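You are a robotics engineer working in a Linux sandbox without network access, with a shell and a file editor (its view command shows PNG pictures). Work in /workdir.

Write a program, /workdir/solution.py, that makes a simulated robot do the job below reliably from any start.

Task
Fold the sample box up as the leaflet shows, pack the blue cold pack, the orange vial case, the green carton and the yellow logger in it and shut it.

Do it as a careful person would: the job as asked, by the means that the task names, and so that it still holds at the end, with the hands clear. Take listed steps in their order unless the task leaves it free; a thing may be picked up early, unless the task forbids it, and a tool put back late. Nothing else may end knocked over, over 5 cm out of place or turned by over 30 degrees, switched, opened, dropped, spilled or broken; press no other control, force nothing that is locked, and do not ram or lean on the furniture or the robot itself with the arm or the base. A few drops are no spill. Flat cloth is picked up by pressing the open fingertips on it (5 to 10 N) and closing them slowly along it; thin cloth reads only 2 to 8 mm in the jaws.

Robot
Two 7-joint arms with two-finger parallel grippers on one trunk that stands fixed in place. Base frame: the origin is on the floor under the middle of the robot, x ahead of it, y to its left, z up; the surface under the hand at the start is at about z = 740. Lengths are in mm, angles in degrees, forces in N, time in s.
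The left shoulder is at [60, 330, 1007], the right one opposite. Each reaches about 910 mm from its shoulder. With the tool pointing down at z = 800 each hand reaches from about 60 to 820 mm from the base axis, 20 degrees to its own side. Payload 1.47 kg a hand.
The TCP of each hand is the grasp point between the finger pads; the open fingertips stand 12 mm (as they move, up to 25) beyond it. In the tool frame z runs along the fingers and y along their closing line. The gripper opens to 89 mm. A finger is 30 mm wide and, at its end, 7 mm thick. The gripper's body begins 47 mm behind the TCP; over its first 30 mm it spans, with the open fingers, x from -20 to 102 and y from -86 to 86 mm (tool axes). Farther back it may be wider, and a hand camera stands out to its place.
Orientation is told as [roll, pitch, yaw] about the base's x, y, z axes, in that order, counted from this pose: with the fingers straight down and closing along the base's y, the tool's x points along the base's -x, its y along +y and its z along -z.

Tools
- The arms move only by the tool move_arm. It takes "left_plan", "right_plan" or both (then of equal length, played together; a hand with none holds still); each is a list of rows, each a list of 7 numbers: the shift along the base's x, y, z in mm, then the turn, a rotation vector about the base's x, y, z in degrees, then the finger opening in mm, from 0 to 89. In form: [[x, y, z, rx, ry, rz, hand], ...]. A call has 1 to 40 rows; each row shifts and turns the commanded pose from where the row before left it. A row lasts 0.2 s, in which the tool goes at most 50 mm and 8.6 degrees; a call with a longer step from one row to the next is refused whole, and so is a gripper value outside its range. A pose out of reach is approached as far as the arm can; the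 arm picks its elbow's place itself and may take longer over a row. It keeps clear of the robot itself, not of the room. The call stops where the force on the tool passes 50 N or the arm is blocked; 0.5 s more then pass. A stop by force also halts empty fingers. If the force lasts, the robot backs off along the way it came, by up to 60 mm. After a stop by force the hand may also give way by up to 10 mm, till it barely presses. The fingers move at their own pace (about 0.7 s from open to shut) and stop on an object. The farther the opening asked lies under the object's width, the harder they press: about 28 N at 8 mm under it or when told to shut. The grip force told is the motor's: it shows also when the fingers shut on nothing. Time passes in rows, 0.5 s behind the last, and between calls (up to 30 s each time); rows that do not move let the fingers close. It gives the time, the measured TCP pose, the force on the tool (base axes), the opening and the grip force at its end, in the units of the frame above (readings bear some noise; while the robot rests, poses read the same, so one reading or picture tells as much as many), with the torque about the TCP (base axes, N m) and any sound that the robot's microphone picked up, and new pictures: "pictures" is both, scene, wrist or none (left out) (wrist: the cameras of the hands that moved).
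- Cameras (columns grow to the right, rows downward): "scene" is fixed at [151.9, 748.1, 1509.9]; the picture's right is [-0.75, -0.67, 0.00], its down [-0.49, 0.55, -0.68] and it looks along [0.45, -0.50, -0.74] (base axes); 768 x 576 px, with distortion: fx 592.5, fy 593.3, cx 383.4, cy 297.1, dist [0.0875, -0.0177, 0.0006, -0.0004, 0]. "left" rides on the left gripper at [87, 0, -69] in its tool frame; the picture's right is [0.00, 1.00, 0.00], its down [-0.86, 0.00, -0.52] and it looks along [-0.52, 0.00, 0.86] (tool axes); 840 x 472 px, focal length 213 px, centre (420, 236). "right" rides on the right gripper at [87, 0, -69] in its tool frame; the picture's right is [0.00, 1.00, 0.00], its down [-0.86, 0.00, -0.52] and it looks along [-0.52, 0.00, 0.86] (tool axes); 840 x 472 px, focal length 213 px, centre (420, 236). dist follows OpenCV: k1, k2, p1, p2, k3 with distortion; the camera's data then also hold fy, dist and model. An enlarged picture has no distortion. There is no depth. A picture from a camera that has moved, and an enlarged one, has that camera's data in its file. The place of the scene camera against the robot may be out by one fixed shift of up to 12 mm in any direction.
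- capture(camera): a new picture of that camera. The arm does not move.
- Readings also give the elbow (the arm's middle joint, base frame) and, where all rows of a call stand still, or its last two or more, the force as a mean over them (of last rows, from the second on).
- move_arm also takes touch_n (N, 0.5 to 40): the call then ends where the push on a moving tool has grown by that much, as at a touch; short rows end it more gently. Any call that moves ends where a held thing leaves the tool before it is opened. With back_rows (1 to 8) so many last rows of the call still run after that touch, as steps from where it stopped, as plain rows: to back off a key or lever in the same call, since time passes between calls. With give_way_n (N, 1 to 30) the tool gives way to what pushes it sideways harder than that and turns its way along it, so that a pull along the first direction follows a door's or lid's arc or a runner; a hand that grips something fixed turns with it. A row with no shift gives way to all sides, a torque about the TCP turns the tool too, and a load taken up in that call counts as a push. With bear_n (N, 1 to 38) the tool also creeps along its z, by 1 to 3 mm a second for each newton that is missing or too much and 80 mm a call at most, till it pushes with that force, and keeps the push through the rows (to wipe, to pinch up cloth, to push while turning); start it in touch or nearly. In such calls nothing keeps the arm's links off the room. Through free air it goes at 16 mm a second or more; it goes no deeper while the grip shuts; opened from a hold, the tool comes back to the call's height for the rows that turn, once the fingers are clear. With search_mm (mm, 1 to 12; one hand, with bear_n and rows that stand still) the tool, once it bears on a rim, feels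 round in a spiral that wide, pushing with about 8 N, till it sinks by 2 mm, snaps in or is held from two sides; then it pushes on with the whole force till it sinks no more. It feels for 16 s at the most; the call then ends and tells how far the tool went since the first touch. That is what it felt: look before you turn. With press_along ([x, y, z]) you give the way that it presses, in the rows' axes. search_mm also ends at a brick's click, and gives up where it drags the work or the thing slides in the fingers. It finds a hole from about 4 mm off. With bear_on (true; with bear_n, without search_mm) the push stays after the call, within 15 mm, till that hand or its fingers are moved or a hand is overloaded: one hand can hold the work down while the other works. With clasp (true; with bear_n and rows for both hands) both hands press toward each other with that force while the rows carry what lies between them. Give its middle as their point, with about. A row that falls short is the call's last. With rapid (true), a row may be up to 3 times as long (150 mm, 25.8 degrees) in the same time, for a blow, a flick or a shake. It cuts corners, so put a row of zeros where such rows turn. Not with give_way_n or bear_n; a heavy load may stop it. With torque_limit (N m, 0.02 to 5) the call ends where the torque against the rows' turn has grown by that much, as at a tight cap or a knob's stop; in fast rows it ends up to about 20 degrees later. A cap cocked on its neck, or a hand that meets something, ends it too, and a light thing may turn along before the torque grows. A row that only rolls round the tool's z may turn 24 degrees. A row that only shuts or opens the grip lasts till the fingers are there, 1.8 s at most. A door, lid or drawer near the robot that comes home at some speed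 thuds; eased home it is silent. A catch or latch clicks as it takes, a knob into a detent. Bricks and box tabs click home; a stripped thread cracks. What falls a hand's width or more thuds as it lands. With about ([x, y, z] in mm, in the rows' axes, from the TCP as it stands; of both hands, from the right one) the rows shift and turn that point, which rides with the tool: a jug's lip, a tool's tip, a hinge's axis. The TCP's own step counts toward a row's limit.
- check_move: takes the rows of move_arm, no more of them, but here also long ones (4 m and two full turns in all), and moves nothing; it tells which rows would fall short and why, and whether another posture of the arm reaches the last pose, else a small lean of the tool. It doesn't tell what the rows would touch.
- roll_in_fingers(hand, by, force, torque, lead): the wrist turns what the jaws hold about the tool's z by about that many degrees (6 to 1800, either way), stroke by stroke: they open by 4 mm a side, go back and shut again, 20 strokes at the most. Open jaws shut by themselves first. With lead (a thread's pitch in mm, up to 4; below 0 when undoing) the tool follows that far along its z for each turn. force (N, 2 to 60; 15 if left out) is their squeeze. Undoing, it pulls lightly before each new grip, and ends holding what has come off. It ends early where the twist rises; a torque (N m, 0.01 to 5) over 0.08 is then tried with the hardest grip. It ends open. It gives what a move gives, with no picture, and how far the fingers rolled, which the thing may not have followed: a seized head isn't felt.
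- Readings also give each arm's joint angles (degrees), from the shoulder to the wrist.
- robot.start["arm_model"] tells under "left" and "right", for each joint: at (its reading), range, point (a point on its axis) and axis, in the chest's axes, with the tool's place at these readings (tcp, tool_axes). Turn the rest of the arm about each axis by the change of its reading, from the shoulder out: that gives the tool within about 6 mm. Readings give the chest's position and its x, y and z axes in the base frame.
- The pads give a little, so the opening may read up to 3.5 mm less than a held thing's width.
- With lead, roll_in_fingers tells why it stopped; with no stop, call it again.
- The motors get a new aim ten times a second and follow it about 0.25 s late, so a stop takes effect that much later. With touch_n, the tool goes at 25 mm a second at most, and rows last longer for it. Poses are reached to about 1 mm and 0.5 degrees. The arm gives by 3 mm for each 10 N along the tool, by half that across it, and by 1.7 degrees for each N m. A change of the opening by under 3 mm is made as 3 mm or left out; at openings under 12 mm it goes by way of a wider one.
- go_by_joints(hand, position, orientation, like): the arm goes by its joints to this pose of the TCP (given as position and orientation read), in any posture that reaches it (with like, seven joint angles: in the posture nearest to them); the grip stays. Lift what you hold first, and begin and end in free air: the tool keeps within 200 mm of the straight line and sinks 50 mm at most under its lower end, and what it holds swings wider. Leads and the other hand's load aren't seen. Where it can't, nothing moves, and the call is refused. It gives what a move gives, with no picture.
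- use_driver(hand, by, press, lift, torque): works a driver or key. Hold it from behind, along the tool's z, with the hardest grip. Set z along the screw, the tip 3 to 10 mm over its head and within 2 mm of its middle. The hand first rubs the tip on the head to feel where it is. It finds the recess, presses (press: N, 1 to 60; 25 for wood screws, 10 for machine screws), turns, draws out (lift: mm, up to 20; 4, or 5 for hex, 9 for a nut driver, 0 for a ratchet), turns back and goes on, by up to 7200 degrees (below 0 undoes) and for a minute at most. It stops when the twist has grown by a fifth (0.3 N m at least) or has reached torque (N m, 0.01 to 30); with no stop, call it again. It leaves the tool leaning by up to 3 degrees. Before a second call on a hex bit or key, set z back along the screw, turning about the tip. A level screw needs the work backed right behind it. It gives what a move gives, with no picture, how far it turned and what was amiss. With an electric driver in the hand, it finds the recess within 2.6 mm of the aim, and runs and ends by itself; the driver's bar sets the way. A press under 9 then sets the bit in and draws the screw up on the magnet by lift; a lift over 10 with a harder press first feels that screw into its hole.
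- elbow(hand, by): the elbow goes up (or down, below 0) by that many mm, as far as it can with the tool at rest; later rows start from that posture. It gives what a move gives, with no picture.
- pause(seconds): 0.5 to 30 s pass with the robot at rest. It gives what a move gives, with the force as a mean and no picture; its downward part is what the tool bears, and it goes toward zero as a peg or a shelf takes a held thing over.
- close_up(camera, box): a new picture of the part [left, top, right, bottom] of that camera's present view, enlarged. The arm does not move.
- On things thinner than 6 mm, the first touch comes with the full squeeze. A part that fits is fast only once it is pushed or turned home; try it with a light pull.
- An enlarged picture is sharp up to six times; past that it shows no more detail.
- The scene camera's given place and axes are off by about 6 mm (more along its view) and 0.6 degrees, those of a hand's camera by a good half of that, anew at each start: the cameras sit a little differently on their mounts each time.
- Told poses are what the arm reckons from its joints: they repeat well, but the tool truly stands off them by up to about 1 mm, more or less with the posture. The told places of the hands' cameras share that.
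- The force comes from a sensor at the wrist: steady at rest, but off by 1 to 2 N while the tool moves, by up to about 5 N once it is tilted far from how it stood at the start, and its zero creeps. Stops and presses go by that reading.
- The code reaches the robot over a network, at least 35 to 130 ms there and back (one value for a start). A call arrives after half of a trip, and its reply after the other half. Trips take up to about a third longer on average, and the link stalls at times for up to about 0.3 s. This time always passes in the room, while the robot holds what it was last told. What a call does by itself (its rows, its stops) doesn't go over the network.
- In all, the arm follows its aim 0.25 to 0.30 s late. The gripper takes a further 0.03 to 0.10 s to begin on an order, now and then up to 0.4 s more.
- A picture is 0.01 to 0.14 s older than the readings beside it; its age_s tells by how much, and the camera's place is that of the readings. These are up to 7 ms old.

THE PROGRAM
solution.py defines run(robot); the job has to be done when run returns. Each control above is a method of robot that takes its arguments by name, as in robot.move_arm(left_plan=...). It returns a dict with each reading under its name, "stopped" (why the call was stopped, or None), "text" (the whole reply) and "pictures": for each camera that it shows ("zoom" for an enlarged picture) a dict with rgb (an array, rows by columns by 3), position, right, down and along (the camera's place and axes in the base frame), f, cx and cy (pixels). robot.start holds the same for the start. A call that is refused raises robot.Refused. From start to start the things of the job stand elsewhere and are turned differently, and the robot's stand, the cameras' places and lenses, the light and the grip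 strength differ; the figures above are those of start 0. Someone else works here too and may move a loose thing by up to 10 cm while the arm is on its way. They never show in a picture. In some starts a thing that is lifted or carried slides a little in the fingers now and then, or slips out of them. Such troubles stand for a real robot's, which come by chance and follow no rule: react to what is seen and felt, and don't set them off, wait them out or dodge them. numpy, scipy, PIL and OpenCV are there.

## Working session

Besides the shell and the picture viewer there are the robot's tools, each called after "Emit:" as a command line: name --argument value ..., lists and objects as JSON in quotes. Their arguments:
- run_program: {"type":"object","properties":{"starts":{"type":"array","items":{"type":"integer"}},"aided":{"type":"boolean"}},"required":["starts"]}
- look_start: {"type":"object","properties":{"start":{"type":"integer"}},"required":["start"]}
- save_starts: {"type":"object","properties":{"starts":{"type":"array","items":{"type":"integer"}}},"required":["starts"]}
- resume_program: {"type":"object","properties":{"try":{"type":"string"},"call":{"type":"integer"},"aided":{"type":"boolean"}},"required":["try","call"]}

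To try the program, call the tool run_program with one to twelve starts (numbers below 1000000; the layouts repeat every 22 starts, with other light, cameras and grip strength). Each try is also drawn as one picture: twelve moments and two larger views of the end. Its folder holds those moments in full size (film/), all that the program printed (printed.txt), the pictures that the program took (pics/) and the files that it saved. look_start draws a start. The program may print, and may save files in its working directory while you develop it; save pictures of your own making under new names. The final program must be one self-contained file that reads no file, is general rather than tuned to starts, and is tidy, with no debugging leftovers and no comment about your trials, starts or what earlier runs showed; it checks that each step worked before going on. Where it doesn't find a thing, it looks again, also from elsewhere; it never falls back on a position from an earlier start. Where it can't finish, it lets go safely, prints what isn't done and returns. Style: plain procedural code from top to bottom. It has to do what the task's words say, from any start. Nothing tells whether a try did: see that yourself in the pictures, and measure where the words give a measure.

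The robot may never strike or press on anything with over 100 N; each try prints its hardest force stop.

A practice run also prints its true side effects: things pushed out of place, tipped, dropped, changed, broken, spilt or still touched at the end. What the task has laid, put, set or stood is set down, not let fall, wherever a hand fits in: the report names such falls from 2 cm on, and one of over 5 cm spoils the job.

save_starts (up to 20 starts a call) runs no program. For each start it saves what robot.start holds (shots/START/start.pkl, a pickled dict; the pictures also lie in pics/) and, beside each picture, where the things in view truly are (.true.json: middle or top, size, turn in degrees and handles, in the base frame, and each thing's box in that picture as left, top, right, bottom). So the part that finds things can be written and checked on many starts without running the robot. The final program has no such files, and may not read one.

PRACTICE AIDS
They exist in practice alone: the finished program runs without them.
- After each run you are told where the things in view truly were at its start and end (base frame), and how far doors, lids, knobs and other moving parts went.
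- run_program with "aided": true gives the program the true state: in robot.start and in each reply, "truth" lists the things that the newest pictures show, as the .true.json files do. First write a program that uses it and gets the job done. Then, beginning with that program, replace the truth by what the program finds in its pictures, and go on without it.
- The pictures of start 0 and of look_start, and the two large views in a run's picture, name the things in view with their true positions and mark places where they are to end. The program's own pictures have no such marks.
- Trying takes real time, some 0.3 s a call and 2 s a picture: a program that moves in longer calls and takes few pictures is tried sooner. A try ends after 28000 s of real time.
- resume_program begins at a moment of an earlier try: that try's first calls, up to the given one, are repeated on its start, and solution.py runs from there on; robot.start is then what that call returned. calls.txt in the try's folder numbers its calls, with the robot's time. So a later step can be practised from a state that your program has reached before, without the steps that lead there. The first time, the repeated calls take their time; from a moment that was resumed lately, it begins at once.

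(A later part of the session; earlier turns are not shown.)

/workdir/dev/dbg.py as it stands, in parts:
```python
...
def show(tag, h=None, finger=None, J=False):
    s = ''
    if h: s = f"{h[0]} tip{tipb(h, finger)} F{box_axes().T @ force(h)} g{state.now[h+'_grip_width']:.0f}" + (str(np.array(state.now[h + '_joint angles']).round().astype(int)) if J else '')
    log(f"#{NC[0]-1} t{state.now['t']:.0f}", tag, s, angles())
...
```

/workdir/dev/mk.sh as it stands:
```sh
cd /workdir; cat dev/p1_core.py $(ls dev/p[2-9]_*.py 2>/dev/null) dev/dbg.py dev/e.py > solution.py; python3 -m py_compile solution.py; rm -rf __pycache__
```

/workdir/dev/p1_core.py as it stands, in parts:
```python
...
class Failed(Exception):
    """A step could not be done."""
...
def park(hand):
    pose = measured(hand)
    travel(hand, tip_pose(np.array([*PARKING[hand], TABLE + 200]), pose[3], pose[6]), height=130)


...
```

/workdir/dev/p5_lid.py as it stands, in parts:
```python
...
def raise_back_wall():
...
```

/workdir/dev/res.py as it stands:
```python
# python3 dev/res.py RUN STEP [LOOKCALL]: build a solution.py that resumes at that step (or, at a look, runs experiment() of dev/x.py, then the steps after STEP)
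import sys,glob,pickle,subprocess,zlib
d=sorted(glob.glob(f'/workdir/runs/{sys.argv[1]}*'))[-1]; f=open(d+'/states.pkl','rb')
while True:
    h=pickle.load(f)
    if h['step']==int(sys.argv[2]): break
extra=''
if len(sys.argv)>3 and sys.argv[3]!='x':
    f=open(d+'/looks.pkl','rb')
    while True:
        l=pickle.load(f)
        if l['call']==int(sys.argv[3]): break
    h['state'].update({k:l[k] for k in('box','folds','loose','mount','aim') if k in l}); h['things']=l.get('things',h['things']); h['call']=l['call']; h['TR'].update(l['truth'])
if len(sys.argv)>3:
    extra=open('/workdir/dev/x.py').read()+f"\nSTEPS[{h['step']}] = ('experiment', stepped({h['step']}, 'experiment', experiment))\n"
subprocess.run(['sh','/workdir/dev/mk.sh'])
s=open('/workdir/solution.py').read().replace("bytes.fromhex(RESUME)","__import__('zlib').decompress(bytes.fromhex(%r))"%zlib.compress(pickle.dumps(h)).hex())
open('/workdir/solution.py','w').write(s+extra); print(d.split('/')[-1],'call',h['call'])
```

Emit:
resume_program --try "071_start89" --call 16 --aided true

```text
start 89: the program ran to its end; ended at 103 s after 38 calls; force stops 0; side effects: none; picture: runs/072_start89/film.png
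truly, at the start (base frame, mm): sample box middle [634.0, 112.0, 741.0], turned 21.0 degrees; blue cold pack middle [660.0, -182.0, 750.0], turned 108.0 degrees; sample box inside top [633.0, 114.0, 743.0], turned 21.0 degrees; orange vial case middle [542.0, -132.0, 751.0], turned -21.0 degrees; green carton middle [480.0, -244.0, 751.0], turned -81.0 degrees; yellow logger middle [550.0, -245.0, 749.0], turned 167.0 degrees; sample box left back ear middle [476.0, 168.0, 741.0], turned to 0.0 degrees (shut 90.0, open 0.0); sample box left side middle [514.0, 67.0, 741.0], turned to 0.0 degrees (shut 90.0, open 0.0); sample box left front ear middle [552.0, -33.0, 741.0], turned to -0.0 degrees (shut 90.0, open 0.0); sample box left lid wing middle [449.0, 272.0, 741.0], turned to 0.0 degrees (shut 90.0, open 0.0); sample box back wall middle [596.0, 214.0, 741.0], turned to -0.0 degrees (shut 90.0, open 0.0); sample box lid middle [560.0, 310.0, 741.0], turned to 0.0 degrees (shut 90.0, open 0.0); sample box inner wall middle [693.0, -45.0, 741.0], turned to -0.0 degrees (shut 90.0, open 0.0); sample box wall top middle [682.0, -17.0, 741.0], turned to -0.0 degrees (shut 90.0, open 0.0); sample box front wall middle [672.0, 11.0, 741.0], turned to -0.0 degrees (shut 90.0, open 0.0); sample box lid flap middle [525.0, 402.0, 741.0], turned to 0.0 degrees (shut 90.0, open 0.0)
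truly, at the end (base frame, mm): sample box middle [543.0, 237.0, 742.0], turned 1.0 degrees; blue cold pack middle [660.0, -182.0, 750.0], turned 108.0 degrees; sample box inside top [543.0, 239.0, 743.0], turned 1.0 degrees; orange vial case middle [542.0, -132.0, 751.0], turned -21.0 degrees; green carton middle [480.0, -244.0, 751.0], turned -81.0 degrees; yellow logger middle [550.0, -245.0, 749.0], turned 167.0 degrees; sample box back wall middle [542.0, 346.0, 742.0], turned to -0.1 degrees (shut 90.0, open 0.0); sample box left back ear middle [424.0, 343.0, 762.0], turned to 0.0 degrees (shut 90.0, open 0.0); sample box left side middle [425.0, 236.0, 762.0], turned to 50.7 degrees (shut 90.0, open 0.0); sample box right back ear middle [670.0, 347.0, 742.0], turned to 0.1 degrees (shut 90.0, open 0.0); sample box right side middle [672.0, 239.0, 742.0], turned to 0.3 degrees (shut 90.0, open 0.0); sample box lid middle [541.0, 449.0, 741.0], turned to 0.1 degrees (shut 90.0, open 0.0); sample box front wall middle [545.0, 129.0, 742.0], turned to 0.0 degrees (shut 90.0, open 0.0); sample box left front ear middle [427.0, 128.0, 762.0], turned to 0.0 degrees (shut 90.0, open 0.0); sample box left lid wing middle [423.0, 451.0, 742.0], turned to 0.0 degrees (shut 90.0, open 0.0); sample box wall top middle [545.0, 99.0, 742.0], turned to 0.0 degrees (shut 90.0, open 0.0)
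truly, parts that move: sample box left back ear turns from 90 (shut) to 0 (open) degrees: 0 at the start, 0 to 0 on the way, 0 at the end; sample box left side turns from 90 (shut) to 0 (open) degrees: 0 at the start, 0 to 89.5 on the way, 50.7 at the end; sample box left front ear turns from 90 (shut) to 0 (open) degrees: -0 at the start, -0 to -0 on the way, 0 at the end; sample box left lid wing turns from 90 (shut) to 0 (open) degrees: 0 at the start, 0 to 0 on the way, 0 at the end; sample box back wall turns from 90 (shut) to 0 (open) degrees: -0 at the start, -0.2 to -0 on the way, -0.1 at the end; sample box lid turns from 90 (shut) to 0 (open) degrees: 0 at the start, 0 to 0.1 on the way, 0.1 at the end; sample box inner wall turns from 90 (shut) to 0 (open) degrees: -0 at the start, -0 to -0 on the way, 0 at the end; sample box wall top turns from 90 (shut) to 0 (open) degrees: -0 at the start, -0 to -0 on the way, 0 at the end
Stopped: end of test. Not done: experiment; raise the sides; fold the ears in; fold the front wall over; fold the lid's wings and flap; raise the back wall; pack the things; shut the lid.
```

```bash
cd /workdir; cut -c1-150 runs/072_start89/log.txt | grep -v "held thing"; cat > dev/x.py <<'E'
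def experiment():
    global lift_lid
    real = lift_lid
    def once(lying):
        global lift_lid
        lift_lid = real
        park("left")
    lift_lid = once
    raise_back_wall()
    show('end', 'left')
    raise Failed('end of test')
E
python3 dev/res.py 071_start89 7 x
```

```text
#20 t45 hold  r tip[ -0.1 -50.    8.6] F[-7.1 -2.  26.2] g0 
  look#22 l ok n232/247 a[0 0] err[-1.3 -0.7 -0. ] 
  look#26 r ok n262/269 a[0 0] err[ 2.3 -1.   0.3] 
#29 t60 hold  r tip[  0.7 -50.3   8.3] F[-5.2  0.6 24.8] g0 
  look#31 l ok n235/250 a[0 0] err[-0.9 -1.2 -0.1] 
  look#33 l ok n239/252 a[0 0] err[-0.4 -1.1 -0. ] 
    pry0 NS #36 out51.8 z0.3 push6.8 up-3.5 ['-0']
    pry0 NS #40 out33.5 z31.6 push14.8 up-5.6 ['36']
#41 t80 pry NS l tip[-125.9   21.1   33.4] F[-0.3  0.   0.1] g89 NS13
#43 t85 push_up NS l tip[-88.   18.5  40.9] F[-3.9 -0.6  1.8] g31 NS84
  look#50 l ok n223/237 a[0 0] err[ 0.5 -0.1  0. ] NS51/51
#50 t98 end l tip[-18.2  55.4 130.4] F[-0.3 -0.2 -0.2] g89 NS51
FAILED experiment:1589 end of test
071_start89 call 210
```

Emit:
resume_program --try "071_start89" --call 210 --aided true

```text
start 89: the program ran to its end; ended at 494 s after 26 calls; force stops 0; side effects: none; picture: runs/073_start89/film.png
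truly, at the start (base frame, mm): sample box middle [634.0, 112.0, 741.0], turned 21.0 degrees; blue cold pack middle [660.0, -182.0, 750.0], turned 108.0 degrees; sample box inside top [633.0, 114.0, 743.0], turned 21.0 degrees; orange vial case middle [542.0, -132.0, 751.0], turned -21.0 degrees; green carton middle [480.0, -244.0, 751.0], turned -81.0 degrees; yellow logger middle [550.0, -245.0, 749.0], turned 167.0 degrees; sample box left back ear middle [476.0, 168.0, 741.0], turned to 0.0 degrees (shut 90.0, open 0.0); sample box left side middle [514.0, 67.0, 741.0], turned to 0.0 degrees (shut 90.0, open 0.0); sample box left front ear middle [552.0, -33.0, 741.0], turned to -0.0 degrees (shut 90.0, open 0.0); sample box left lid wing middle [449.0, 272.0, 741.0], turned to 0.0 degrees (shut 90.0, open 0.0); sample box back wall middle [596.0, 214.0, 741.0], turned to -0.0 degrees (shut 90.0, open 0.0); sample box lid middle [560.0, 310.0, 741.0], turned to 0.0 degrees (shut 90.0, open 0.0); sample box inner wall middle [693.0, -45.0, 741.0], turned to -0.0 degrees (shut 90.0, open 0.0); sample box wall top middle [682.0, -17.0, 741.0], turned to -0.0 degrees (shut 90.0, open 0.0); sample box front wall middle [672.0, 11.0, 741.0], turned to -0.0 degrees (shut 90.0, open 0.0); sample box lid flap middle [525.0, 402.0, 741.0], turned to 0.0 degrees (shut 90.0, open 0.0)
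truly, at the end (base frame, mm): sample box middle [523.0, 107.0, 741.0], turned 0.0 degrees; blue cold pack middle [660.0, -182.0, 750.0], turned 108.0 degrees; sample box inside top [523.0, 108.0, 743.0], turned 0.0 degrees; orange vial case middle [542.0, -132.0, 751.0], turned -21.0 degrees; green carton middle [480.0, -244.0, 751.0], turned -81.0 degrees; yellow logger middle [550.0, -245.0, 749.0], turned 167.0 degrees; sample box wall top middle [523.0, 28.0, 794.0], turned to 92.8 degrees (shut 90.0, open 0.0); sample box lid flap middle [522.0, 363.0, 872.0], turned to 61.1 degrees (shut 90.0, open 0.0); sample box inner wall middle [523.0, 32.0, 768.0], turned to 86.5 degrees (shut 90.0, open 0.0); sample box front wall middle [523.0, 25.0, 768.0], turned to 89.5 degrees (shut 90.0, open 0.0); sample box right front ear middle [595.0, 28.0, 768.0], turned to 89.6 degrees (shut 90.0, open 0.0); sample box left side middle [422.0, 106.0, 768.0], turned to 91.0 degrees (shut 90.0, open 0.0); sample box right side middle [624.0, 107.0, 768.0], turned to 89.8 degrees (shut 90.0, open 0.0); sample box right back ear middle [595.0, 184.0, 768.0], turned to 92.0 degrees (shut 90.0, open 0.0); sample box left back ear middle [451.0, 184.0, 767.0], turned to 90.5 degrees (shut 90.0, open 0.0); sample box back wall middle [522.0, 211.0, 755.0], turned to 30.8 degrees (shut 90.0, open 0.0)
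truly, parts that move: sample box left back ear turns from 90 (shut) to 0 (open) degrees: 0 at the start, -68 to 158 on the way, 90.5 at the end; sample box left side turns from 90 (shut) to 0 (open) degrees: 0 at the start, 0 to 157.6 on the way, 91 at the end; sample box left front ear turns from 90 (shut) to 0 (open) degrees: -0 at the start, -68.1 to 157.2 on the way, 89.6 at the end; sample box left lid wing turns from 90 (shut) to 0 (open) degrees: 0 at the start, 0 to 165.7 on the way, 98.8 at the end; sample box back wall turns from 90 (shut) to 0 (open) degrees: -0 at the start, -0.4 to 74.5 on the way, 30.8 at the end; sample box lid turns from 90 (shut) to 0 (open) degrees: 0 at the start, -0.1 to 11.8 on the way, 1.1 at the end; sample box inner wall turns from 90 (shut) to 0 (open) degrees: -0 at the start, -0 to 109.4 on the way, 86.5 at the end; sample box wall top turns from 90 (shut) to 0 (open) degrees: -0 at the start, -0 to 98.3 on the way, 92.8 at the end
Stopped: end of test. Not done: experiment; shut the lid.
```

```bash
cd /workdir; cut -c1-150 runs/073_start89/log.txt | grep -v "held thing"; sh dev/mk.sh
```

```text
  look#213 r ok n364/403 a[0 0] err[ 0.9 -0.2  0.3] b1/-0 FW101 flap57 NW103
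  look#215 r ok n337/388 a[0 0] err[1.2 0.3 0.2] b0/-0 FW101 flap62/61 NW103
  look#219 l ok n328/408 a[0 0] err[ 0.1 -1.   0.3] b0/0 FW102/99 flap61/61 NW99
  look#232 r ok n222/295 a[0 0] err[ 0.6 -1.   0.5] b32/31 FW102 flap63/61 NW102
#232 t490 end l tip[-69.8 394.9 200. ] F[-0.  -0.3  0.2] g35 b31 f90 inner86 NbE90 NfE90 NW99 NS91 lid1 flap61 FbE92 FfE90 FW95 FS90  top93
FAILED experiment:1589 end of test
```

Emit:
run_program --starts '[99,101,102,103,104,105,106,107,110,111,112,117]' --aided true

```text
start 99: the program ran to its end; ended at 739 s after 363 calls; force stops 0; side effects: none; picture: runs/074_start99/film.png
truly, at the start (base frame, mm): sample box middle [650.0, 103.0, 741.0], turned 34.0 degrees; blue cold pack middle [496.0, -368.0, 750.0], turned -47.0 degrees; sample box inside top [649.0, 104.0, 743.0], turned 34.0 degrees; orange vial case middle [490.0, -168.0, 751.0], turned -170.0 degrees; green carton middle [783.0, -329.0, 751.0], turned -160.0 degrees; yellow logger middle [721.0, -183.0, 749.0], turned -2.0 degrees; sample box left back ear middle [484.0, 121.0, 741.0], turned to 0.0 degrees (shut 90.0, open 0.0); sample box left lid wing middle [433.0, 215.0, 741.0], turned to 0.0 degrees (shut 90.0, open 0.0); sample box left front ear middle [604.0, -58.0, 741.0], turned to -0.0 degrees (shut 90.0, open 0.0); sample box left side middle [544.0, 31.0, 741.0], turned to 0.0 degrees (shut 90.0, open 0.0); sample box back wall middle [590.0, 193.0, 741.0], turned to -0.0 degrees (shut 90.0, open 0.0); sample box lid middle [532.0, 278.0, 741.0], turned to -0.0 degrees (shut 90.0, open 0.0); sample box lid flap middle [477.0, 360.0, 741.0], turned to 0.0 degrees (shut 90.0, open 0.0); sample box inner wall middle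 [743.0, -36.0, 741.0], turned to -0.0 degrees (shut 90.0, open 0.0); sample box right lid wing middle [628.0, 346.0, 741.0], turned to 0.0 degrees (shut 90.0, open 0.0); sample box wall top middle [727.0, -12.0, 741.0], turned to -0.0 degrees (shut 90.0, open 0.0)
truly, at the end (base frame, mm): sample box middle [522.0, 99.0, 741.0], turned 0.0 degrees; sample box inside top [522.0, 100.0, 743.0], turned 0.0 degrees; green carton middle [480.0, 68.0, 754.0], turned 180.0 degrees; yellow logger middle [566.0, 134.0, 752.0], turned -90.0 degrees; sample box wall top middle [522.0, 20.0, 794.0], turned to 92.7 degrees (shut 90.0, open 0.0); sample box front wall middle [522.0, 17.0, 768.0], turned to 89.5 degrees (shut 90.0, open 0.0); sample box inner wall middle [522.0, 24.0, 768.0], turned to 86.5 degrees (shut 90.0, open 0.0); sample box lid flap middle [522.0, 28.0, 769.0], turned to 86.2 degrees (shut 90.0, open 0.0); sample box right front ear middle [594.0, 20.0, 768.0], turned to 89.6 degrees (shut 90.0, open 0.0); sample box lid middle [522.0, 106.0, 793.0], turned to 93.6 degrees (shut 90.0, open 0.0); sample box left lid wing middle [429.0, 103.0, 772.0], turned to 99.9 degrees (shut 90.0, open 0.0); sample box left side middle [421.0, 99.0, 768.0], turned to 90.5 degrees (shut 90.0, open 0.0); sample box right lid wing middle [617.0, 102.0, 772.0], turned to 95.5 degrees (shut 90.0, open 0.0); sample box right side middle [624.0, 98.0, 768.0], turned to 90.1 degrees (shut 90.0, open 0.0); sample box left back ear middle [451.0, 177.0, 768.0], turned to 89.5 degrees (shut 90.0, open 0.0); sample box back wall middle [523.0, 181.0, 768.0], turned to 87.7 degrees (shut 90.0, open 0.0)
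truly, parts that move: sample box left back ear turns from 90 (shut) to 0 (open) degrees: 0 at the start, -66 to 157.4 on the way, 89.5 at the end; sample box left lid wing turns from 90 (shut) to 0 (open) degrees: 0 at the start, -0.3 to 167.7 on the way, 99.9 at the end; sample box left front ear turns from 90 (shut) to 0 (open) degrees: -0 at the start, -66.1 to 159.5 on the way, 89.6 at the end; sample box left side turns from 90 (shut) to 0 (open) degrees: 0 at the start, 0 to 157 on the way, 90.5 at the end; sample box back wall turns from 90 (shut) to 0 (open) degrees: -0 at the start, -0.3 to 90.5 on the way, 87.7 at the end; sample box lid turns from 90 (shut) to 0 (open) degrees: -0 at the start, -0.3 to 93.6 on the way, 93.6 at the end; sample box lid flap turns from 90 (shut) to 0 (open) degrees: 0 at the start, 0 to 108.6 on the way, 86.2 at the end; sample box inner wall turns from 90 (shut) to 0 (open) degrees: -0 at the start, -0 to 109.4 on the way, 86.5 at the end
The box is folded, packed and shut.

start 101: the program ran to its end; ended at 726 s after 359 calls; force stops 0; side effects: none; picture: runs/074_start101/film.png
truly, at the start (base frame, mm): sample box middle [614.0, 238.0, 741.0], turned 6.0 degrees; blue cold pack middle [632.0, -161.0, 750.0], turned 133.0 degrees; sample box inside top [614.0, 240.0, 743.0], turned 6.0 degrees; orange vial case middle [637.0, -349.0, 751.0], turned 85.0 degrees; green carton middle [784.0, -194.0, 751.0], turned 6.0 degrees; yellow logger middle [604.0, -51.0, 749.0], turned -58.0 degrees; sample box left side middle [487.0, 224.0, 741.0], turned to 0.0 degrees (shut 90.0, open 0.0); sample box left front ear middle [499.0, 117.0, 741.0], turned to -0.0 degrees (shut 90.0, open 0.0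); sample box left back ear middle [476.0, 331.0, 741.0], turned to 0.0 degrees (shut 90.0, open 0.0); sample box front wall middle [626.0, 130.0, 741.0], turned to -0.0 degrees (shut 90.0, open 0.0); sample box back wall middle [603.0, 346.0, 741.0], turned to -0.0 degrees (shut 90.0, open 0.0); sample box wall top middle [629.0, 101.0, 741.0], turned to -0.0 degrees (shut 90.0, open 0.0); sample box left lid wing middle [475.0, 439.0, 741.0], turned to 0.0 degrees (shut 90.0, open 0.0); sample box inner wall middle [632.0, 72.0, 741.0], turned to -0.0 degrees (shut 90.0, open 0.0); sample box lid middle [592.0, 448.0, 741.0], turned to 0.0 degrees (shut 90.0, open 0.0); sample box right side middle [742.0, 252.0, 741.0], turned to 0.0 degrees (shut 90.0, open 0.0)
truly, at the end (base frame, mm): sample box middle [522.0, 101.0, 741.0], turned 0.0 degrees; blue cold pack middle [483.0, 132.0, 753.0], turned 180.0 degrees; sample box inside top [522.0, 102.0, 743.0], turned 0.0 degrees; orange vial case middle [566.0, 75.0, 754.0], turned 0.0 degrees; green carton middle [480.0, 71.0, 754.0], turned 0.0 degrees; sample box wall top middle [523.0, 22.0, 794.0], turned to 91.7 degrees (shut 90.0, open 0.0); sample box front wall middle [523.0, 19.0, 768.0], turned to 89.5 degrees (shut 90.0, open 0.0); sample box inner wall middle [523.0, 26.0, 768.0], turned to 87.5 degrees (shut 90.0, open 0.0); sample box lid flap middle [522.0, 30.0, 769.0], turned to 86.4 degrees (shut 90.0, open 0.0); sample box right front ear middle [595.0, 22.0, 768.0], turned to 89.6 degrees (shut 90.0, open 0.0); sample box lid middle [522.0, 108.0, 793.0], turned to 93.4 degrees (shut 90.0, open 0.0); sample box left lid wing middle [429.0, 104.0, 773.0], turned to 100.0 degrees (shut 90.0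, open 0.0); sample box left side middle [421.0, 100.0, 768.0], turned to 89.7 degrees (shut 90.0, open 0.0); sample box right lid wing middle [618.0, 105.0, 773.0], turned to 94.6 degrees (shut 90.0, open 0.0); sample box right side middle [624.0, 101.0, 768.0], turned to 89.6 degrees (shut 90.0, open 0.0); sample box left back ear middle [450.0, 179.0, 768.0], turned to 89.5 degrees (shut 90.0, open 0.0)
truly, parts that move: sample box left side turns from 90 (shut) to 0 (open) degrees: 0 at the start, 0 to 156.8 on the way, 89.7 at the end; sample box left front ear turns from 90 (shut) to 0 (open) degrees: -0 at the start, -65.1 to 158.2 on the way, 89.6 at the end; sample box left back ear turns from 90 (shut) to 0 (open) degrees: 0 at the start, -65.1 to 158.1 on the way, 89.5 at the end; sample box front wall turns from 90 (shut) to 0 (open) degrees: -0 at the start, -0 to 90.6 on the way, 89.5 at the end; sample box back wall turns from 90 (shut) to 0 (open) degrees: -0 at the start, -0.7 to 90.5 on the way, 87.7 at the end; sample box wall top turns from 90 (shut) to 0 (open) degrees: -0 at the start, -0 to 98.4 on the way, 91.7 at the end; sample box left lid wing turns from 90 (shut) to 0 (open) degrees: 0 at the start, -1 to 167.9 on the way, 100 at the end; sample box inner wall turns from 90 (shut) to 0 (open) degrees: -0 at the start, -0 to 108.6 on the way, 87.5 at the end
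The box is folded, packed and shut.

start 102: the program ran to its end; ended at 766 s after 398 calls; force stops 0; side effects: none; picture: runs/074_start102/film.png
truly, at the start (base frame, mm): sample box middle [596.0, 205.0, 741.0], turned 24.0 degrees; blue cold pack middle [560.0, -101.0, 750.0], turned -107.0 degrees; sample box inside top [595.0, 206.0, 743.0], turned 24.0 degrees; orange vial case middle [777.0, -74.0, 751.0], turned -134.0 degrees; green carton middle [457.0, -140.0, 751.0], turned -46.0 degrees; yellow logger middle [673.0, -67.0, 749.0], turned 120.0 degrees; sample box left back ear middle [435.0, 249.0, 741.0], turned to 0.0 degrees (shut 90.0, open 0.0); sample box inner wall middle [666.0, 52.0, 741.0], turned to -0.0 degrees (shut 90.0, open 0.0); sample box left side middle [479.0, 152.0, 741.0], turned to 0.0 degrees (shut 90.0, open 0.0); sample box left front ear middle [524.0, 54.0, 741.0], turned to -0.0 degrees (shut 90.0, open 0.0); sample box left lid wing middle [400.0, 351.0, 741.0], turned to 0.0 degrees (shut 90.0, open 0.0); sample box wall top middle [653.0, 79.0, 741.0], turned to -0.0 degrees (shut 90.0, open 0.0); sample box back wall middle [551.0, 303.0, 741.0], turned to -0.0 degrees (shut 90.0, open 0.0); sample box front wall middle [641.0, 106.0, 741.0], turned to -0.0 degrees (shut 90.0, open 0.0); sample box lid middle [509.0, 397.0, 741.0], turned to 0.0 degrees (shut 90.0, open 0.0); sample box lid flap middle [468.0, 487.0, 741.0], turned to 0.0 degrees (shut 90.0, open 0.0)
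truly, at the end (base frame, mm): sample box middle [523.0, 100.0, 741.0], turned 1.0 degrees; sample box inside top [523.0, 102.0, 743.0], turned 1.0 degrees; orange vial case middle [567.0, 73.0, 754.0], turned -179.0 degrees; yellow logger middle [568.0, 137.0, 752.0], turned 91.0 degrees; sample box wall top middle [524.0, 22.0, 794.0], turned to 92.6 degrees (shut 90.0, open 0.0); sample box front wall middle [524.0, 18.0, 768.0], turned to 89.5 degrees (shut 90.0, open 0.0); sample box inner wall middle [523.0, 26.0, 768.0], turned to 86.6 degrees (shut 90.0, open 0.0); sample box lid flap middle [523.0, 30.0, 769.0], turned to 86.4 degrees (shut 90.0, open 0.0); sample box right front ear middle [596.0, 23.0, 768.0], turned to 89.6 degrees (shut 90.0, open 0.0); sample box lid middle [523.0, 107.0, 793.0], turned to 93.4 degrees (shut 90.0, open 0.0); sample box left lid wing middle [429.0, 103.0, 773.0], turned to 99.0 degrees (shut 90.0, open 0.0); sample box left side middle [421.0, 99.0, 768.0], turned to 90.2 degrees (shut 90.0, open 0.0); sample box right lid wing middle [618.0, 105.0, 773.0], turned to 95.2 degrees (shut 90.0, open 0.0); sample box right side middle [624.0, 101.0, 768.0], turned to 89.8 degrees (shut 90.0, open 0.0); sample box left back ear middle [450.0, 178.0, 768.0], turned to 89.5 degrees (shut 90.0, open 0.0); sample box back wall middle [522.0, 183.0, 768.0], turned to 87.7 degrees (shut 90.0, open 0.0)
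truly, parts that move: sample box left back ear turns from 90 (shut) to 0 (open) degrees: 0 at the start, -66.3 to 159.4 on the way, 89.5 at the end; sample box inner wall turns from 90 (shut) to 0 (open) degrees: -0 at the start, -0.9 to 109.1 on the way, 86.6 at the end; sample box left side turns from 90 (shut) to 0 (open) degrees: 0 at the start, 0 to 157.1 on the way, 90.2 at the end; sample box left front ear turns from 90 (shut) to 0 (open) degrees: -0 at the start, -66.4 to 157.7 on the way, 89.6 at the end; sample box left lid wing turns from 90 (shut) to 0 (open) degrees: 0 at the start, 0 to 166.6 on the way, 99 at the end; sample box wall top turns from 90 (shut) to 0 (open) degrees: -0 at the start, -0 to 98.2 on the way, 92.6 at the end; sample box back wall turns from 90 (shut) to 0 (open) degrees: -0 at the start, -0.5 to 90.5 on the way, 87.7 at the end; sample box front wall turns from 90 (shut) to 0 (open) degrees: -0 at the start, -0 to 90.6 on the way, 89.5 at the end
The box is folded, packed and shut.

start 103: the program ran to its end; ended at 748 s after 381 calls; force stops 0; side effects: none; picture: runs/074_start103/film.png
truly, at the start (base frame, mm): sample box middle [618.0, 61.0, 741.0], turned 14.0 degrees; blue cold pack middle [573.0, -275.0, 750.0], turned -154.0 degrees; sample box inside top [618.0, 63.0, 743.0], turned 14.0 degrees; orange vial case middle [832.0, -109.0, 751.0], turned 53.0 degrees; green carton middle [712.0, -212.0, 751.0], turned -51.0 degrees; yellow logger middle [678.0, -340.0, 749.0], turned -115.0 degrees; sample box left back ear middle [468.0, 134.0, 741.0], turned to 0.0 degrees (shut 90.0, open 0.0); sample box left side middle [494.0, 30.0, 741.0], turned to 0.0 degrees (shut 90.0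, open 0.0); sample box left lid wing middle [453.0, 241.0, 741.0], turned to 0.0 degrees (shut 90.0, open 0.0); sample box back wall middle [592.0, 166.0, 741.0], turned to -0.0 degrees (shut 90.0, open 0.0); sample box lid middle [568.0, 266.0, 741.0], turned to 0.0 degrees (shut 90.0, open 0.0); sample box left front ear middle [520.0, -74.0, 741.0], turned to -0.0 degrees (shut 90.0, open 0.0); sample box front wall middle [644.0, -44.0, 741.0], turned to -0.0 degrees (shut 90.0, open 0.0); sample box inner wall middle [659.0, -102.0, 741.0], turned to -0.0 degrees (shut 90.0, open 0.0); sample box lid flap middle [544.0, 362.0, 741.0], turned to 0.0 degrees (shut 90.0, open 0.0); sample box wall top middle [652.0, -73.0, 741.0], turned to -0.0 degrees (shut 90.0, open 0.0)
truly, at the end (base frame, mm): sample box middle [521.0, 101.0, 741.0], turned 0.0 degrees; blue cold pack middle [482.0, 131.0, 753.0], turned -179.0 degrees; sample box inside top [521.0, 103.0, 743.0], turned 0.0 degrees; green carton middle [479.0, 70.0, 754.0], turned 0.0 degrees; yellow logger middle [565.0, 136.0, 752.0], turned -89.0 degrees; sample box wall top middle [522.0, 23.0, 795.0], turned to 88.4 degrees (shut 90.0, open 0.0); sample box front wall middle [522.0, 19.0, 768.0], turned to 89.5 degrees (shut 90.0, open 0.0); sample box inner wall middle [522.0, 27.0, 769.0], turned to 90.8 degrees (shut 90.0, open 0.0); sample box lid flap middle [522.0, 31.0, 771.0], turned to 88.0 degrees (shut 90.0, open 0.0); sample box right front ear middle [594.0, 23.0, 768.0], turned to 89.6 degrees (shut 90.0, open 0.0); sample box lid middle [521.0, 108.0, 794.0], turned to 91.9 degrees (shut 90.0, open 0.0); sample box left lid wing middle [428.0, 104.0, 774.0], turned to 98.9 degrees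 (shut 90.0, open 0.0); sample box left side middle [420.0, 101.0, 768.0], turned to 90.2 degrees (shut 90.0, open 0.0); sample box right lid wing middle [616.0, 105.0, 774.0], turned to 96.3 degrees (shut 90.0, open 0.0); sample box right side middle [623.0, 102.0, 768.0], turned to 89.3 degrees (shut 90.0, open 0.0); sample box left back ear middle [449.0, 180.0, 768.0], turned to 89.6 degrees (shut 90.0, open 0.0)
truly, parts that move: sample box left back ear turns from 90 (shut) to 0 (open) degrees: 0 at the start, -64.9 to 158.3 on the way, 89.6 at the end; sample box left side turns from 90 (shut) to 0 (open) degrees: 0 at the start, 0 to 156.7 on the way, 90.2 at the end; sample box left lid wing turns from 90 (shut) to 0 (open) degrees: 0 at the start, -0.5 to 166.1 on the way, 98.9 at the end; sample box back wall turns from 90 (shut) to 0 (open) degrees: -0 at the start, -0.3 to 90.5 on the way, 88.5 at the end; sample box lid turns from 90 (shut) to 0 (open) degrees: 0 at the start, -0.2 to 91.9 on the way, 91.9 at the end; sample box left front ear turns from 90 (shut) to 0 (open) degrees: -0 at the start, -65 to 159.7 on the way, 89.6 at the end; sample box front wall turns from 90 (shut) to 0 (open) degrees: -0 at the start, -0 to 90.6 on the way, 89.5 at the end; sample box inner wall turns from 90 (shut) to 0 (open) degrees: -0 at the start, -0 to 109.4 on the way, 90.8 at the end
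The box is folded, packed and shut.

start 104: the program ran to its end; ended at 728 s after 361 calls; force stops 0; side effects: none; picture: runs/074_start104/film.png
truly, at the start (base frame, mm): sample box middle [579.0, 56.0, 741.0], turned -31.0 degrees; blue cold pack middle [673.0, -195.0, 750.0], turned -113.0 degrees; sample box inside top [579.0, 57.0, 743.0], turned -31.0 degrees; orange vial case middle [776.0, -221.0, 751.0], turned -175.0 degrees; green carton middle [776.0, -100.0, 751.0], turned -72.0 degrees; yellow logger middle [524.0, -207.0, 749.0], turned -61.0 degrees; sample box left side middle [468.0, 121.0, 741.0], turned to 0.0 degrees (shut 90.0, open 0.0); sample box left front ear middle [414.0, 29.0, 741.0], turned to -0.0 degrees (shut 90.0, open 0.0); sample box left back ear middle [524.0, 214.0, 741.0], turned to 0.0 degrees (shut 90.0, open 0.0); sample box front wall middle [523.0, -37.0, 741.0], turned to -0.0 degrees (shut 90.0, open 0.0); sample box back wall middle [634.0, 149.0, 741.0], turned to -0.0 degrees (shut 90.0, open 0.0); sample box wall top middle [508.0, -63.0, 741.0], turned to -0.0 degrees (shut 90.0, open 0.0); sample box inner wall middle [493.0, -88.0, 741.0], turned to -0.0 degrees (shut 90.0, open 0.0); sample box left lid wing middle [587.0, 300.0, 741.0], turned to 0.0 degrees (shut 90.0, open 0.0); sample box lid middle [687.0, 237.0, 741.0], turned to 0.0 degrees (shut 90.0, open 0.0); sample box right side middle [689.0, -10.0, 741.0], turned to 0.0 degrees (shut 90.0, open 0.0)
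truly, at the end (base frame, mm): sample box middle [523.0, 103.0, 741.0], turned 1.0 degrees; blue cold pack middle [485.0, 134.0, 753.0], turned -179.0 degrees; sample box inside top [523.0, 105.0, 743.0], turned 1.0 degrees; orange vial case middle [565.0, 78.0, 754.0], turned -179.0 degrees; green carton middle [481.0, 73.0, 754.0], turned 1.0 degrees; sample box wall top middle [524.0, 25.0, 794.0], turned to 92.6 degrees (shut 90.0, open 0.0); sample box front wall middle [525.0, 22.0, 768.0], turned to 89.5 degrees (shut 90.0, open 0.0); sample box inner wall middle [524.0, 29.0, 768.0], turned to 86.6 degrees (shut 90.0, open 0.0); sample box lid flap middle [524.0, 33.0, 767.0], turned to 85.7 degrees (shut 90.0, open 0.0); sample box right front ear middle [597.0, 26.0, 768.0], turned to 89.6 degrees (shut 90.0, open 0.0); sample box lid middle [523.0, 111.0, 792.0], turned to 94.1 degrees (shut 90.0, open 0.0); sample box left side middle [422.0, 102.0, 768.0], turned to 90.1 degrees (shut 90.0, open 0.0); sample box left lid wing middle [429.0, 106.0, 772.0], turned to 98.8 degrees (shut 90.0, open 0.0); sample box right lid wing middle [618.0, 109.0, 772.0], turned to 96.5 degrees (shut 90.0, open 0.0); sample box right side middle [625.0, 105.0, 768.0], turned to 89.7 degrees (shut 90.0, open 0.0); sample box left back ear middle [450.0, 181.0, 768.0], turned to 89.5 degrees (shut 90.0, open 0.0)
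truly, parts that move: sample box left side turns from 90 (shut) to 0 (open) degrees: 0 at the start, 0 to 157.7 on the way, 90.1 at the end; sample box left front ear turns from 90 (shut) to 0 (open) degrees: -0 at the start, -68.1 to 158.8 on the way, 89.6 at the end; sample box left back ear turns from 90 (shut) to 0 (open) degrees: 0 at the start, -68 to 159.4 on the way, 89.5 at the end; sample box front wall turns from 90 (shut) to 0 (open) degrees: -0 at the start, -0 to 90.6 on the way, 89.5 at the end; sample box back wall turns from 90 (shut) to 0 (open) degrees: -0 at the start, -0.2 to 90.5 on the way, 87.8 at the end; sample box wall top turns from 90 (shut) to 0 (open) degrees: -0 at the start, -0 to 97.9 on the way, 92.6 at the end; sample box inner wall turns from 90 (shut) to 0 (open) degrees: -0 at the start, -0 to 108.9 on the way, 86.6 at the end; sample box left lid wing turns from 90 (shut) to 0 (open) degrees: 0 at the start, -0.5 to 166.1 on the way, 98.8 at the end
The box is folded, packed and shut.

start 105: the program ran to its end; ended at 762 s after 375 calls; force stops 0; side effects: none; picture: runs/074_start105/film.png
truly, at the start (base frame, mm): sample box middle [562.0, 330.0, 741.0], turned 0.0 degrees; blue cold pack middle [593.0, 0.0, 750.0], turned -107.0 degrees; sample box inside top [562.0, 332.0, 743.0], turned 0.0 degrees; orange vial case middle [475.0, -64.0, 751.0], turned 23.0 degrees; green carton middle [747.0, 14.0, 751.0], turned 145.0 degrees; yellow logger middle [715.0, -94.0, 749.0], turned 125.0 degrees; sample box left front ear middle [435.0, 222.0, 741.0], turned to -0.0 degrees (shut 90.0, open 0.0); sample box left side middle [434.0, 330.0, 741.0], turned to 0.0 degrees (shut 90.0, open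 0.0); sample box left back ear middle [433.0, 437.0, 741.0], turned to 0.0 degrees (shut 90.0, open 0.0); sample box front wall middle [563.0, 222.0, 741.0], turned to -0.0 degrees (shut 90.0, open 0.0); sample box wall top middle [563.0, 192.0, 741.0], turned to -0.0 degrees (shut 90.0, open 0.0); sample box inner wall middle [563.0, 163.0, 741.0], turned to -0.0 degrees (shut 90.0, open 0.0); sample box back wall middle [561.0, 439.0, 741.0], turned to -0.0 degrees (shut 90.0, open 0.0); sample box left lid wing middle [443.0, 544.0, 741.0], turned to 0.0 degrees (shut 90.0, open 0.0)
truly, at the end (base frame, mm): sample box middle [523.0, 100.0, 741.0], turned -1.0 degrees; sample box inside top [523.0, 102.0, 743.0], turned -1.0 degrees; green carton middle [481.0, 71.0, 754.0], turned 179.0 degrees; yellow logger middle [568.0, 136.0, 752.0], turned 90.0 degrees; sample box wall top middle [522.0, 22.0, 795.0], turned to 90.1 degrees (shut 90.0, open 0.0); sample box front wall middle [522.0, 18.0, 768.0], turned to 89.5 degrees (shut 90.0, open 0.0); sample box inner wall middle [522.0, 26.0, 768.0], turned to 89.2 degrees (shut 90.0, open 0.0); sample box lid flap middle [522.0, 30.0, 772.0], turned to 87.7 degrees (shut 90.0, open 0.0); sample box right front ear middle [595.0, 21.0, 768.0], turned to 89.6 degrees (shut 90.0, open 0.0); sample box lid middle [523.0, 107.0, 794.0], turned to 92.1 degrees (shut 90.0, open 0.0); sample box left lid wing middle [430.0, 105.0, 774.0], turned to 99.9 degrees (shut 90.0, open 0.0); sample box left side middle [422.0, 101.0, 768.0], turned to 90.3 degrees (shut 90.0, open 0.0); sample box right lid wing middle [618.0, 103.0, 774.0], turned to 94.7 degrees (shut 90.0, open 0.0); sample box right side middle [625.0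, 99.0, 768.0], turned to 89.3 degrees (shut 90.0, open 0.0); sample box left back ear middle [452.0, 179.0, 768.0], turned to 89.7 degrees (shut 90.0, open 0.0); sample box back wall middle [524.0, 183.0, 768.0], turned to 88.1 degrees (shut 90.0, open 0.0)
truly, parts that move: sample box left front ear turns from 90 (shut) to 0 (open) degrees: -0 at the start, -64.9 to 159.3 on the way, 89.6 at the end; sample box left side turns from 90 (shut) to 0 (open) degrees: 0 at the start, 0 to 156.7 on the way, 90.3 at the end; sample box left back ear turns from 90 (shut) to 0 (open) degrees: 0 at the start, -64.9 to 158.5 on the way, 89.7 at the end; sample box front wall turns from 90 (shut) to 0 (open) degrees: -0 at the start, -0.2 to 90.6 on the way, 89.5 at the end; sample box wall top turns from 90 (shut) to 0 (open) degrees: -0 at the start, -0 to 97.9 on the way, 90.1 at the end; sample box inner wall turns from 90 (shut) to 0 (open) degrees: -0 at the start, -0 to 109.1 on the way, 89.2 at the end; sample box back wall turns from 90 (shut) to 0 (open) degrees: -0 at the start, -0.4 to 90.5 on the way, 88.1 at the end; sample box left lid wing turns from 90 (shut) to 0 (open) degrees: 0 at the start, 0 to 167.8 on the way, 99.9 at the end
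The box is folded, packed and shut.

start 106: the program ran to its end; ended at 714 s after 339 calls; force stops 0; side effects: none; picture: runs/074_start106/film.png
truly, at the start (base frame, mm): sample box middle [639.0, 51.0, 741.0], turned 29.0 degrees; blue cold pack middle [565.0, -183.0, 750.0], turned -19.0 degrees; sample box inside top [638.0, 53.0, 743.0], turned 29.0 degrees; orange vial case middle [515.0, -317.0, 751.0], turned -120.0 degrees; green carton middle [734.0, -221.0, 751.0], turned 93.0 degrees; yellow logger middle [616.0, -257.0, 749.0], turned 88.0 degrees; sample box left back ear middle [475.0, 83.0, 741.0], turned to 0.0 degrees (shut 90.0, open 0.0); sample box left lid wing middle [432.0, 182.0, 741.0], turned to 0.0 degrees (shut 90.0, open 0.0); sample box left side middle [527.0, -11.0, 741.0], turned to 0.0 degrees (shut 90.0, open 0.0); sample box back wall middle [586.0, 146.0, 741.0], turned to -0.0 degrees (shut 90.0, open 0.0); sample box lid middle [536.0, 236.0, 741.0], turned to 0.0 degrees (shut 90.0, open 0.0); sample box left front ear middle [579.0, -105.0, 741.0], turned to -0.0 degrees (shut 90.0, open 0.0); sample box lid flap middle [489.0, 322.0, 741.0], turned to 0.0 degrees (shut 90.0, open 0.0); sample box front wall middle [691.0, -43.0, 741.0], turned to -0.0 degrees (shut 90.0, open 0.0); sample box right back ear middle [699.0, 208.0, 741.0], turned to 0.0 degrees (shut 90.0, open 0.0); sample box right lid wing middle [637.0, 296.0, 741.0], turned to 0.0 degrees (shut 90.0, open 0.0)
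truly, at the end (base frame, mm): sample box middle [522.0, 100.0, 741.0], turned -1.0 degrees; blue cold pack middle [484.0, 132.0, 753.0], turned -1.0 degrees; sample box inside top [522.0, 101.0, 743.0], turned -1.0 degrees; green carton middle [478.0, 69.0, 754.0], turned -1.0 degrees; yellow logger middle [568.0, 135.0, 752.0], turned 89.0 degrees; sample box wall top middle [520.0, 21.0, 795.0], turned to 89.9 degrees (shut 90.0, open 0.0); sample box front wall middle [520.0, 18.0, 768.0], turned to 89.5 degrees (shut 90.0, open 0.0); sample box inner wall middle [520.0, 25.0, 768.0], turned to 89.3 degrees (shut 90.0, open 0.0); sample box lid flap middle [520.0, 29.0, 769.0], turned to 87.8 degrees (shut 90.0, open 0.0); sample box right front ear middle [593.0, 20.0, 768.0], turned to 89.6 degrees (shut 90.0, open 0.0); sample box lid middle [522.0, 105.0, 793.0], turned to 92.2 degrees (shut 90.0, open 0.0); sample box left lid wing middle [428.0, 104.0, 773.0], turned to 98.7 degrees (shut 90.0, open 0.0); sample box left side middle [420.0, 102.0, 768.0], turned to 90.0 degrees (shut 90.0, open 0.0); sample box right lid wing middle [617.0, 101.0, 772.0], turned to 96.1 degrees (shut 90.0, open 0.0); sample box right side middle [623.0, 98.0, 768.0], turned to 89.4 degrees (shut 90.0, open 0.0); sample box left back ear middle [451.0, 179.0, 768.0], turned to 89.6 degrees (shut 90.0, open 0.0)
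truly, parts that move: sample box left back ear turns from 90 (shut) to 0 (open) degrees: 0 at the start, -66.2 to 159 on the way, 89.6 at the end; sample box left lid wing turns from 90 (shut) to 0 (open) degrees: 0 at the start, 0 to 165.6 on the way, 98.7 at the end; sample box left side turns from 90 (shut) to 0 (open) degrees: 0 at the start, 0 to 157.1 on the way, 90 at the end; sample box back wall turns from 90 (shut) to 0 (open) degrees: -0 at the start, -0.4 to 90.5 on the way, 89 at the end; sample box lid turns from 90 (shut) to 0 (open) degrees: 0 at the start, -0.4 to 92.2 on the way, 92.2 at the end; sample box left front ear turns from 90 (shut) to 0 (open) degrees: -0 at the start, -66.2 to 158.3 on the way, 89.6 at the end; sample box lid flap turns from 90 (shut) to 0 (open) degrees: 0 at the start, 0 to 108.3 on the way, 87.8 at the end; sample box front wall turns from 90 (shut) to 0 (open) degrees: -0 at the start, -0 to 90.6 on the way, 89.5 at the end
The box is folded, packed and shut.

start 107: the program ran to its end; ended at 731 s after 361 calls; force stops 0; side effects: none; picture: runs/074_start107/film.png
truly, at the start (base frame, mm): sample box middle [496.0, 255.0, 741.0], turned -2.0 degrees; blue cold pack middle [653.0, -217.0, 750.0], turned 114.0 degrees; sample box inside top [496.0, 257.0, 743.0], turned -2.0 degrees; orange vial case middle [599.0, -128.0, 751.0], turned -174.0 degrees; green carton middle [547.0, -43.0, 751.0], turned -107.0 degrees; yellow logger middle [797.0, -39.0, 749.0], turned -59.0 degrees; sample box front wall middle [493.0, 147.0, 741.0], turned to -0.0 degrees (shut 90.0, open 0.0); sample box wall top middle [492.0, 117.0, 741.0], turned to -0.0 degrees (shut 90.0, open 0.0);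 sample box inner wall middle [491.0, 87.0, 741.0], turned to -0.0 degrees (shut 90.0, open 0.0); sample box right front ear middle [621.0, 144.0, 741.0], turned to -0.0 degrees (shut 90.0, open 0.0); sample box right side middle [624.0, 251.0, 741.0], turned to 0.0 degrees (shut 90.0, open 0.0); sample box left front ear middle [365.0, 151.0, 741.0], turned to -0.0 degrees (shut 90.0, open 0.0); sample box left side middle [368.0, 258.0, 741.0], turned to -0.0 degrees (shut 90.0, open 0.0); sample box back wall middle [499.0, 363.0, 741.0], turned to -0.0 degrees (shut 90.0, open 0.0); sample box right back ear middle [627.0, 359.0, 741.0], turned to 0.0 degrees (shut 90.0, open 0.0); sample box left back ear middle [371.0, 366.0, 741.0], turned to 0.0 degrees (shut 90.0, open 0.0)
truly, at the end (base frame, mm): sample box middle [523.0, 101.0, 741.0], turned -1.0 degrees; blue cold pack middle [483.0, 132.0, 753.0], turned 179.0 degrees; sample box inside top [523.0, 102.0, 743.0], turned -1.0 degrees; sample box wall top middle [522.0, 22.0, 794.0], turned to 92.4 degrees (shut 90.0, open 0.0); sample box front wall middle [522.0, 19.0, 768.0], turned to 89.5 degrees (shut 90.0, open 0.0); sample box inner wall middle [522.0, 26.0, 768.0], turned to 86.8 degrees (shut 90.0, open 0.0); sample box lid flap middle [522.0, 31.0, 769.0], turned to 86.2 degrees (shut 90.0, open 0.0); sample box right front ear middle [595.0, 22.0, 768.0], turned to 89.6 degrees (shut 90.0, open 0.0); sample box lid middle [523.0, 108.0, 793.0], turned to 93.6 degrees (shut 90.0, open 0.0); sample box left lid wing middle [430.0, 106.0, 773.0], turned to 99.9 degrees (shut 90.0, open 0.0); sample box left side middle [422.0, 102.0, 768.0], turned to 90.0 degrees (shut 90.0, open 0.0); sample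 box right lid wing middle [618.0, 104.0, 772.0], turned to 95.4 degrees (shut 90.0, open 0.0); sample box right side middle [625.0, 100.0, 768.0], turned to 89.7 degrees (shut 90.0, open 0.0); sample box left back ear middle [452.0, 180.0, 768.0], turned to 89.5 degrees (shut 90.0, open 0.0); sample box back wall middle [524.0, 183.0, 768.0], turned to 87.7 degrees (shut 90.0, open 0.0); sample box right back ear middle [596.0, 178.0, 768.0], turned to 89.5 degrees (shut 90.0, open 0.0)
truly, parts that move: sample box front wall turns from 90 (shut) to 0 (open) degrees: -0 at the start, -0 to 90.6 on the way, 89.5 at the end; sample box wall top turns from 90 (shut) to 0 (open) degrees: -0 at the start, -0 to 98.3 on the way, 92.4 at the end; sample box inner wall turns from 90 (shut) to 0 (open) degrees: -0 at the start, -0 to 108.8 on the way, 86.8 at the end; sample box right front ear turns from 90 (shut) to 0 (open) degrees: -0 at the start, -27.9 to 159.5 on the way, 89.6 at the end; sample box right side turns from 90 (shut) to 0 (open) degrees: 0 at the start, 0 to 146.8 on the way, 89.7 at the end; sample box left front ear turns from 90 (shut) to 0 (open) degrees: -0 at the start, -63.8 to 158.6 on the way, 89.6 at the end; sample box left side turns from 90 (shut) to 0 (open) degrees: -0 at the start, -0 to 156.3 on the way, 90 at the end; sample box back wall turns from 90 (shut) to 0 (open) degrees: -0 at the start, -0.3 to 90.5 on the way, 87.7 at the end
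The box is folded, packed and shut.

start 110: the program ran to its end; ended at 776 s after 402 calls; force stops 0; side effects: none; picture: runs/074_start110/film.png
truly, at the start (base frame, mm): sample box middle [604.0, 249.0, 741.0], turned 14.0 degrees; blue cold pack middle [544.0, -255.0, 750.0], turned 129.0 degrees; sample box inside top [603.0, 251.0, 743.0], turned 14.0 degrees; orange vial case middle [453.0, -21.0, 751.0], turned 39.0 degrees; green carton middle [608.0, -47.0, 751.0], turned -112.0 degrees; yellow logger middle [711.0, 16.0, 749.0], turned 68.0 degrees; sample box left back ear middle [453.0, 322.0, 741.0], turned to 0.0 degrees (shut 90.0, open 0.0); sample box left side middle [479.0, 218.0, 741.0], turned to 0.0 degrees (shut 90.0, open 0.0); sample box left lid wing middle [437.0, 428.0, 741.0], turned to 0.0 degrees (shut 90.0, open 0.0); sample box back wall middle [577.0, 354.0, 741.0], turned to -0.0 degrees (shut 90.0, open 0.0); sample box lid middle [552.0, 454.0, 741.0], turned to 0.0 degrees (shut 90.0, open 0.0); sample box left front ear middle [506.0, 113.0, 741.0], turned to -0.0 degrees (shut 90.0, open 0.0); sample box front wall middle [630.0, 144.0, 741.0], turned to -0.0 degrees (shut 90.0, open 0.0); sample box wall top middle [637.0, 115.0, 741.0], turned to -0.0 degrees (shut 90.0, open 0.0); sample box lid flap middle [528.0, 549.0, 741.0], turned to 0.0 degrees (shut 90.0, open 0.0); sample box right back ear middle [701.0, 385.0, 741.0], turned to 0.0 degrees (shut 90.0, open 0.0)
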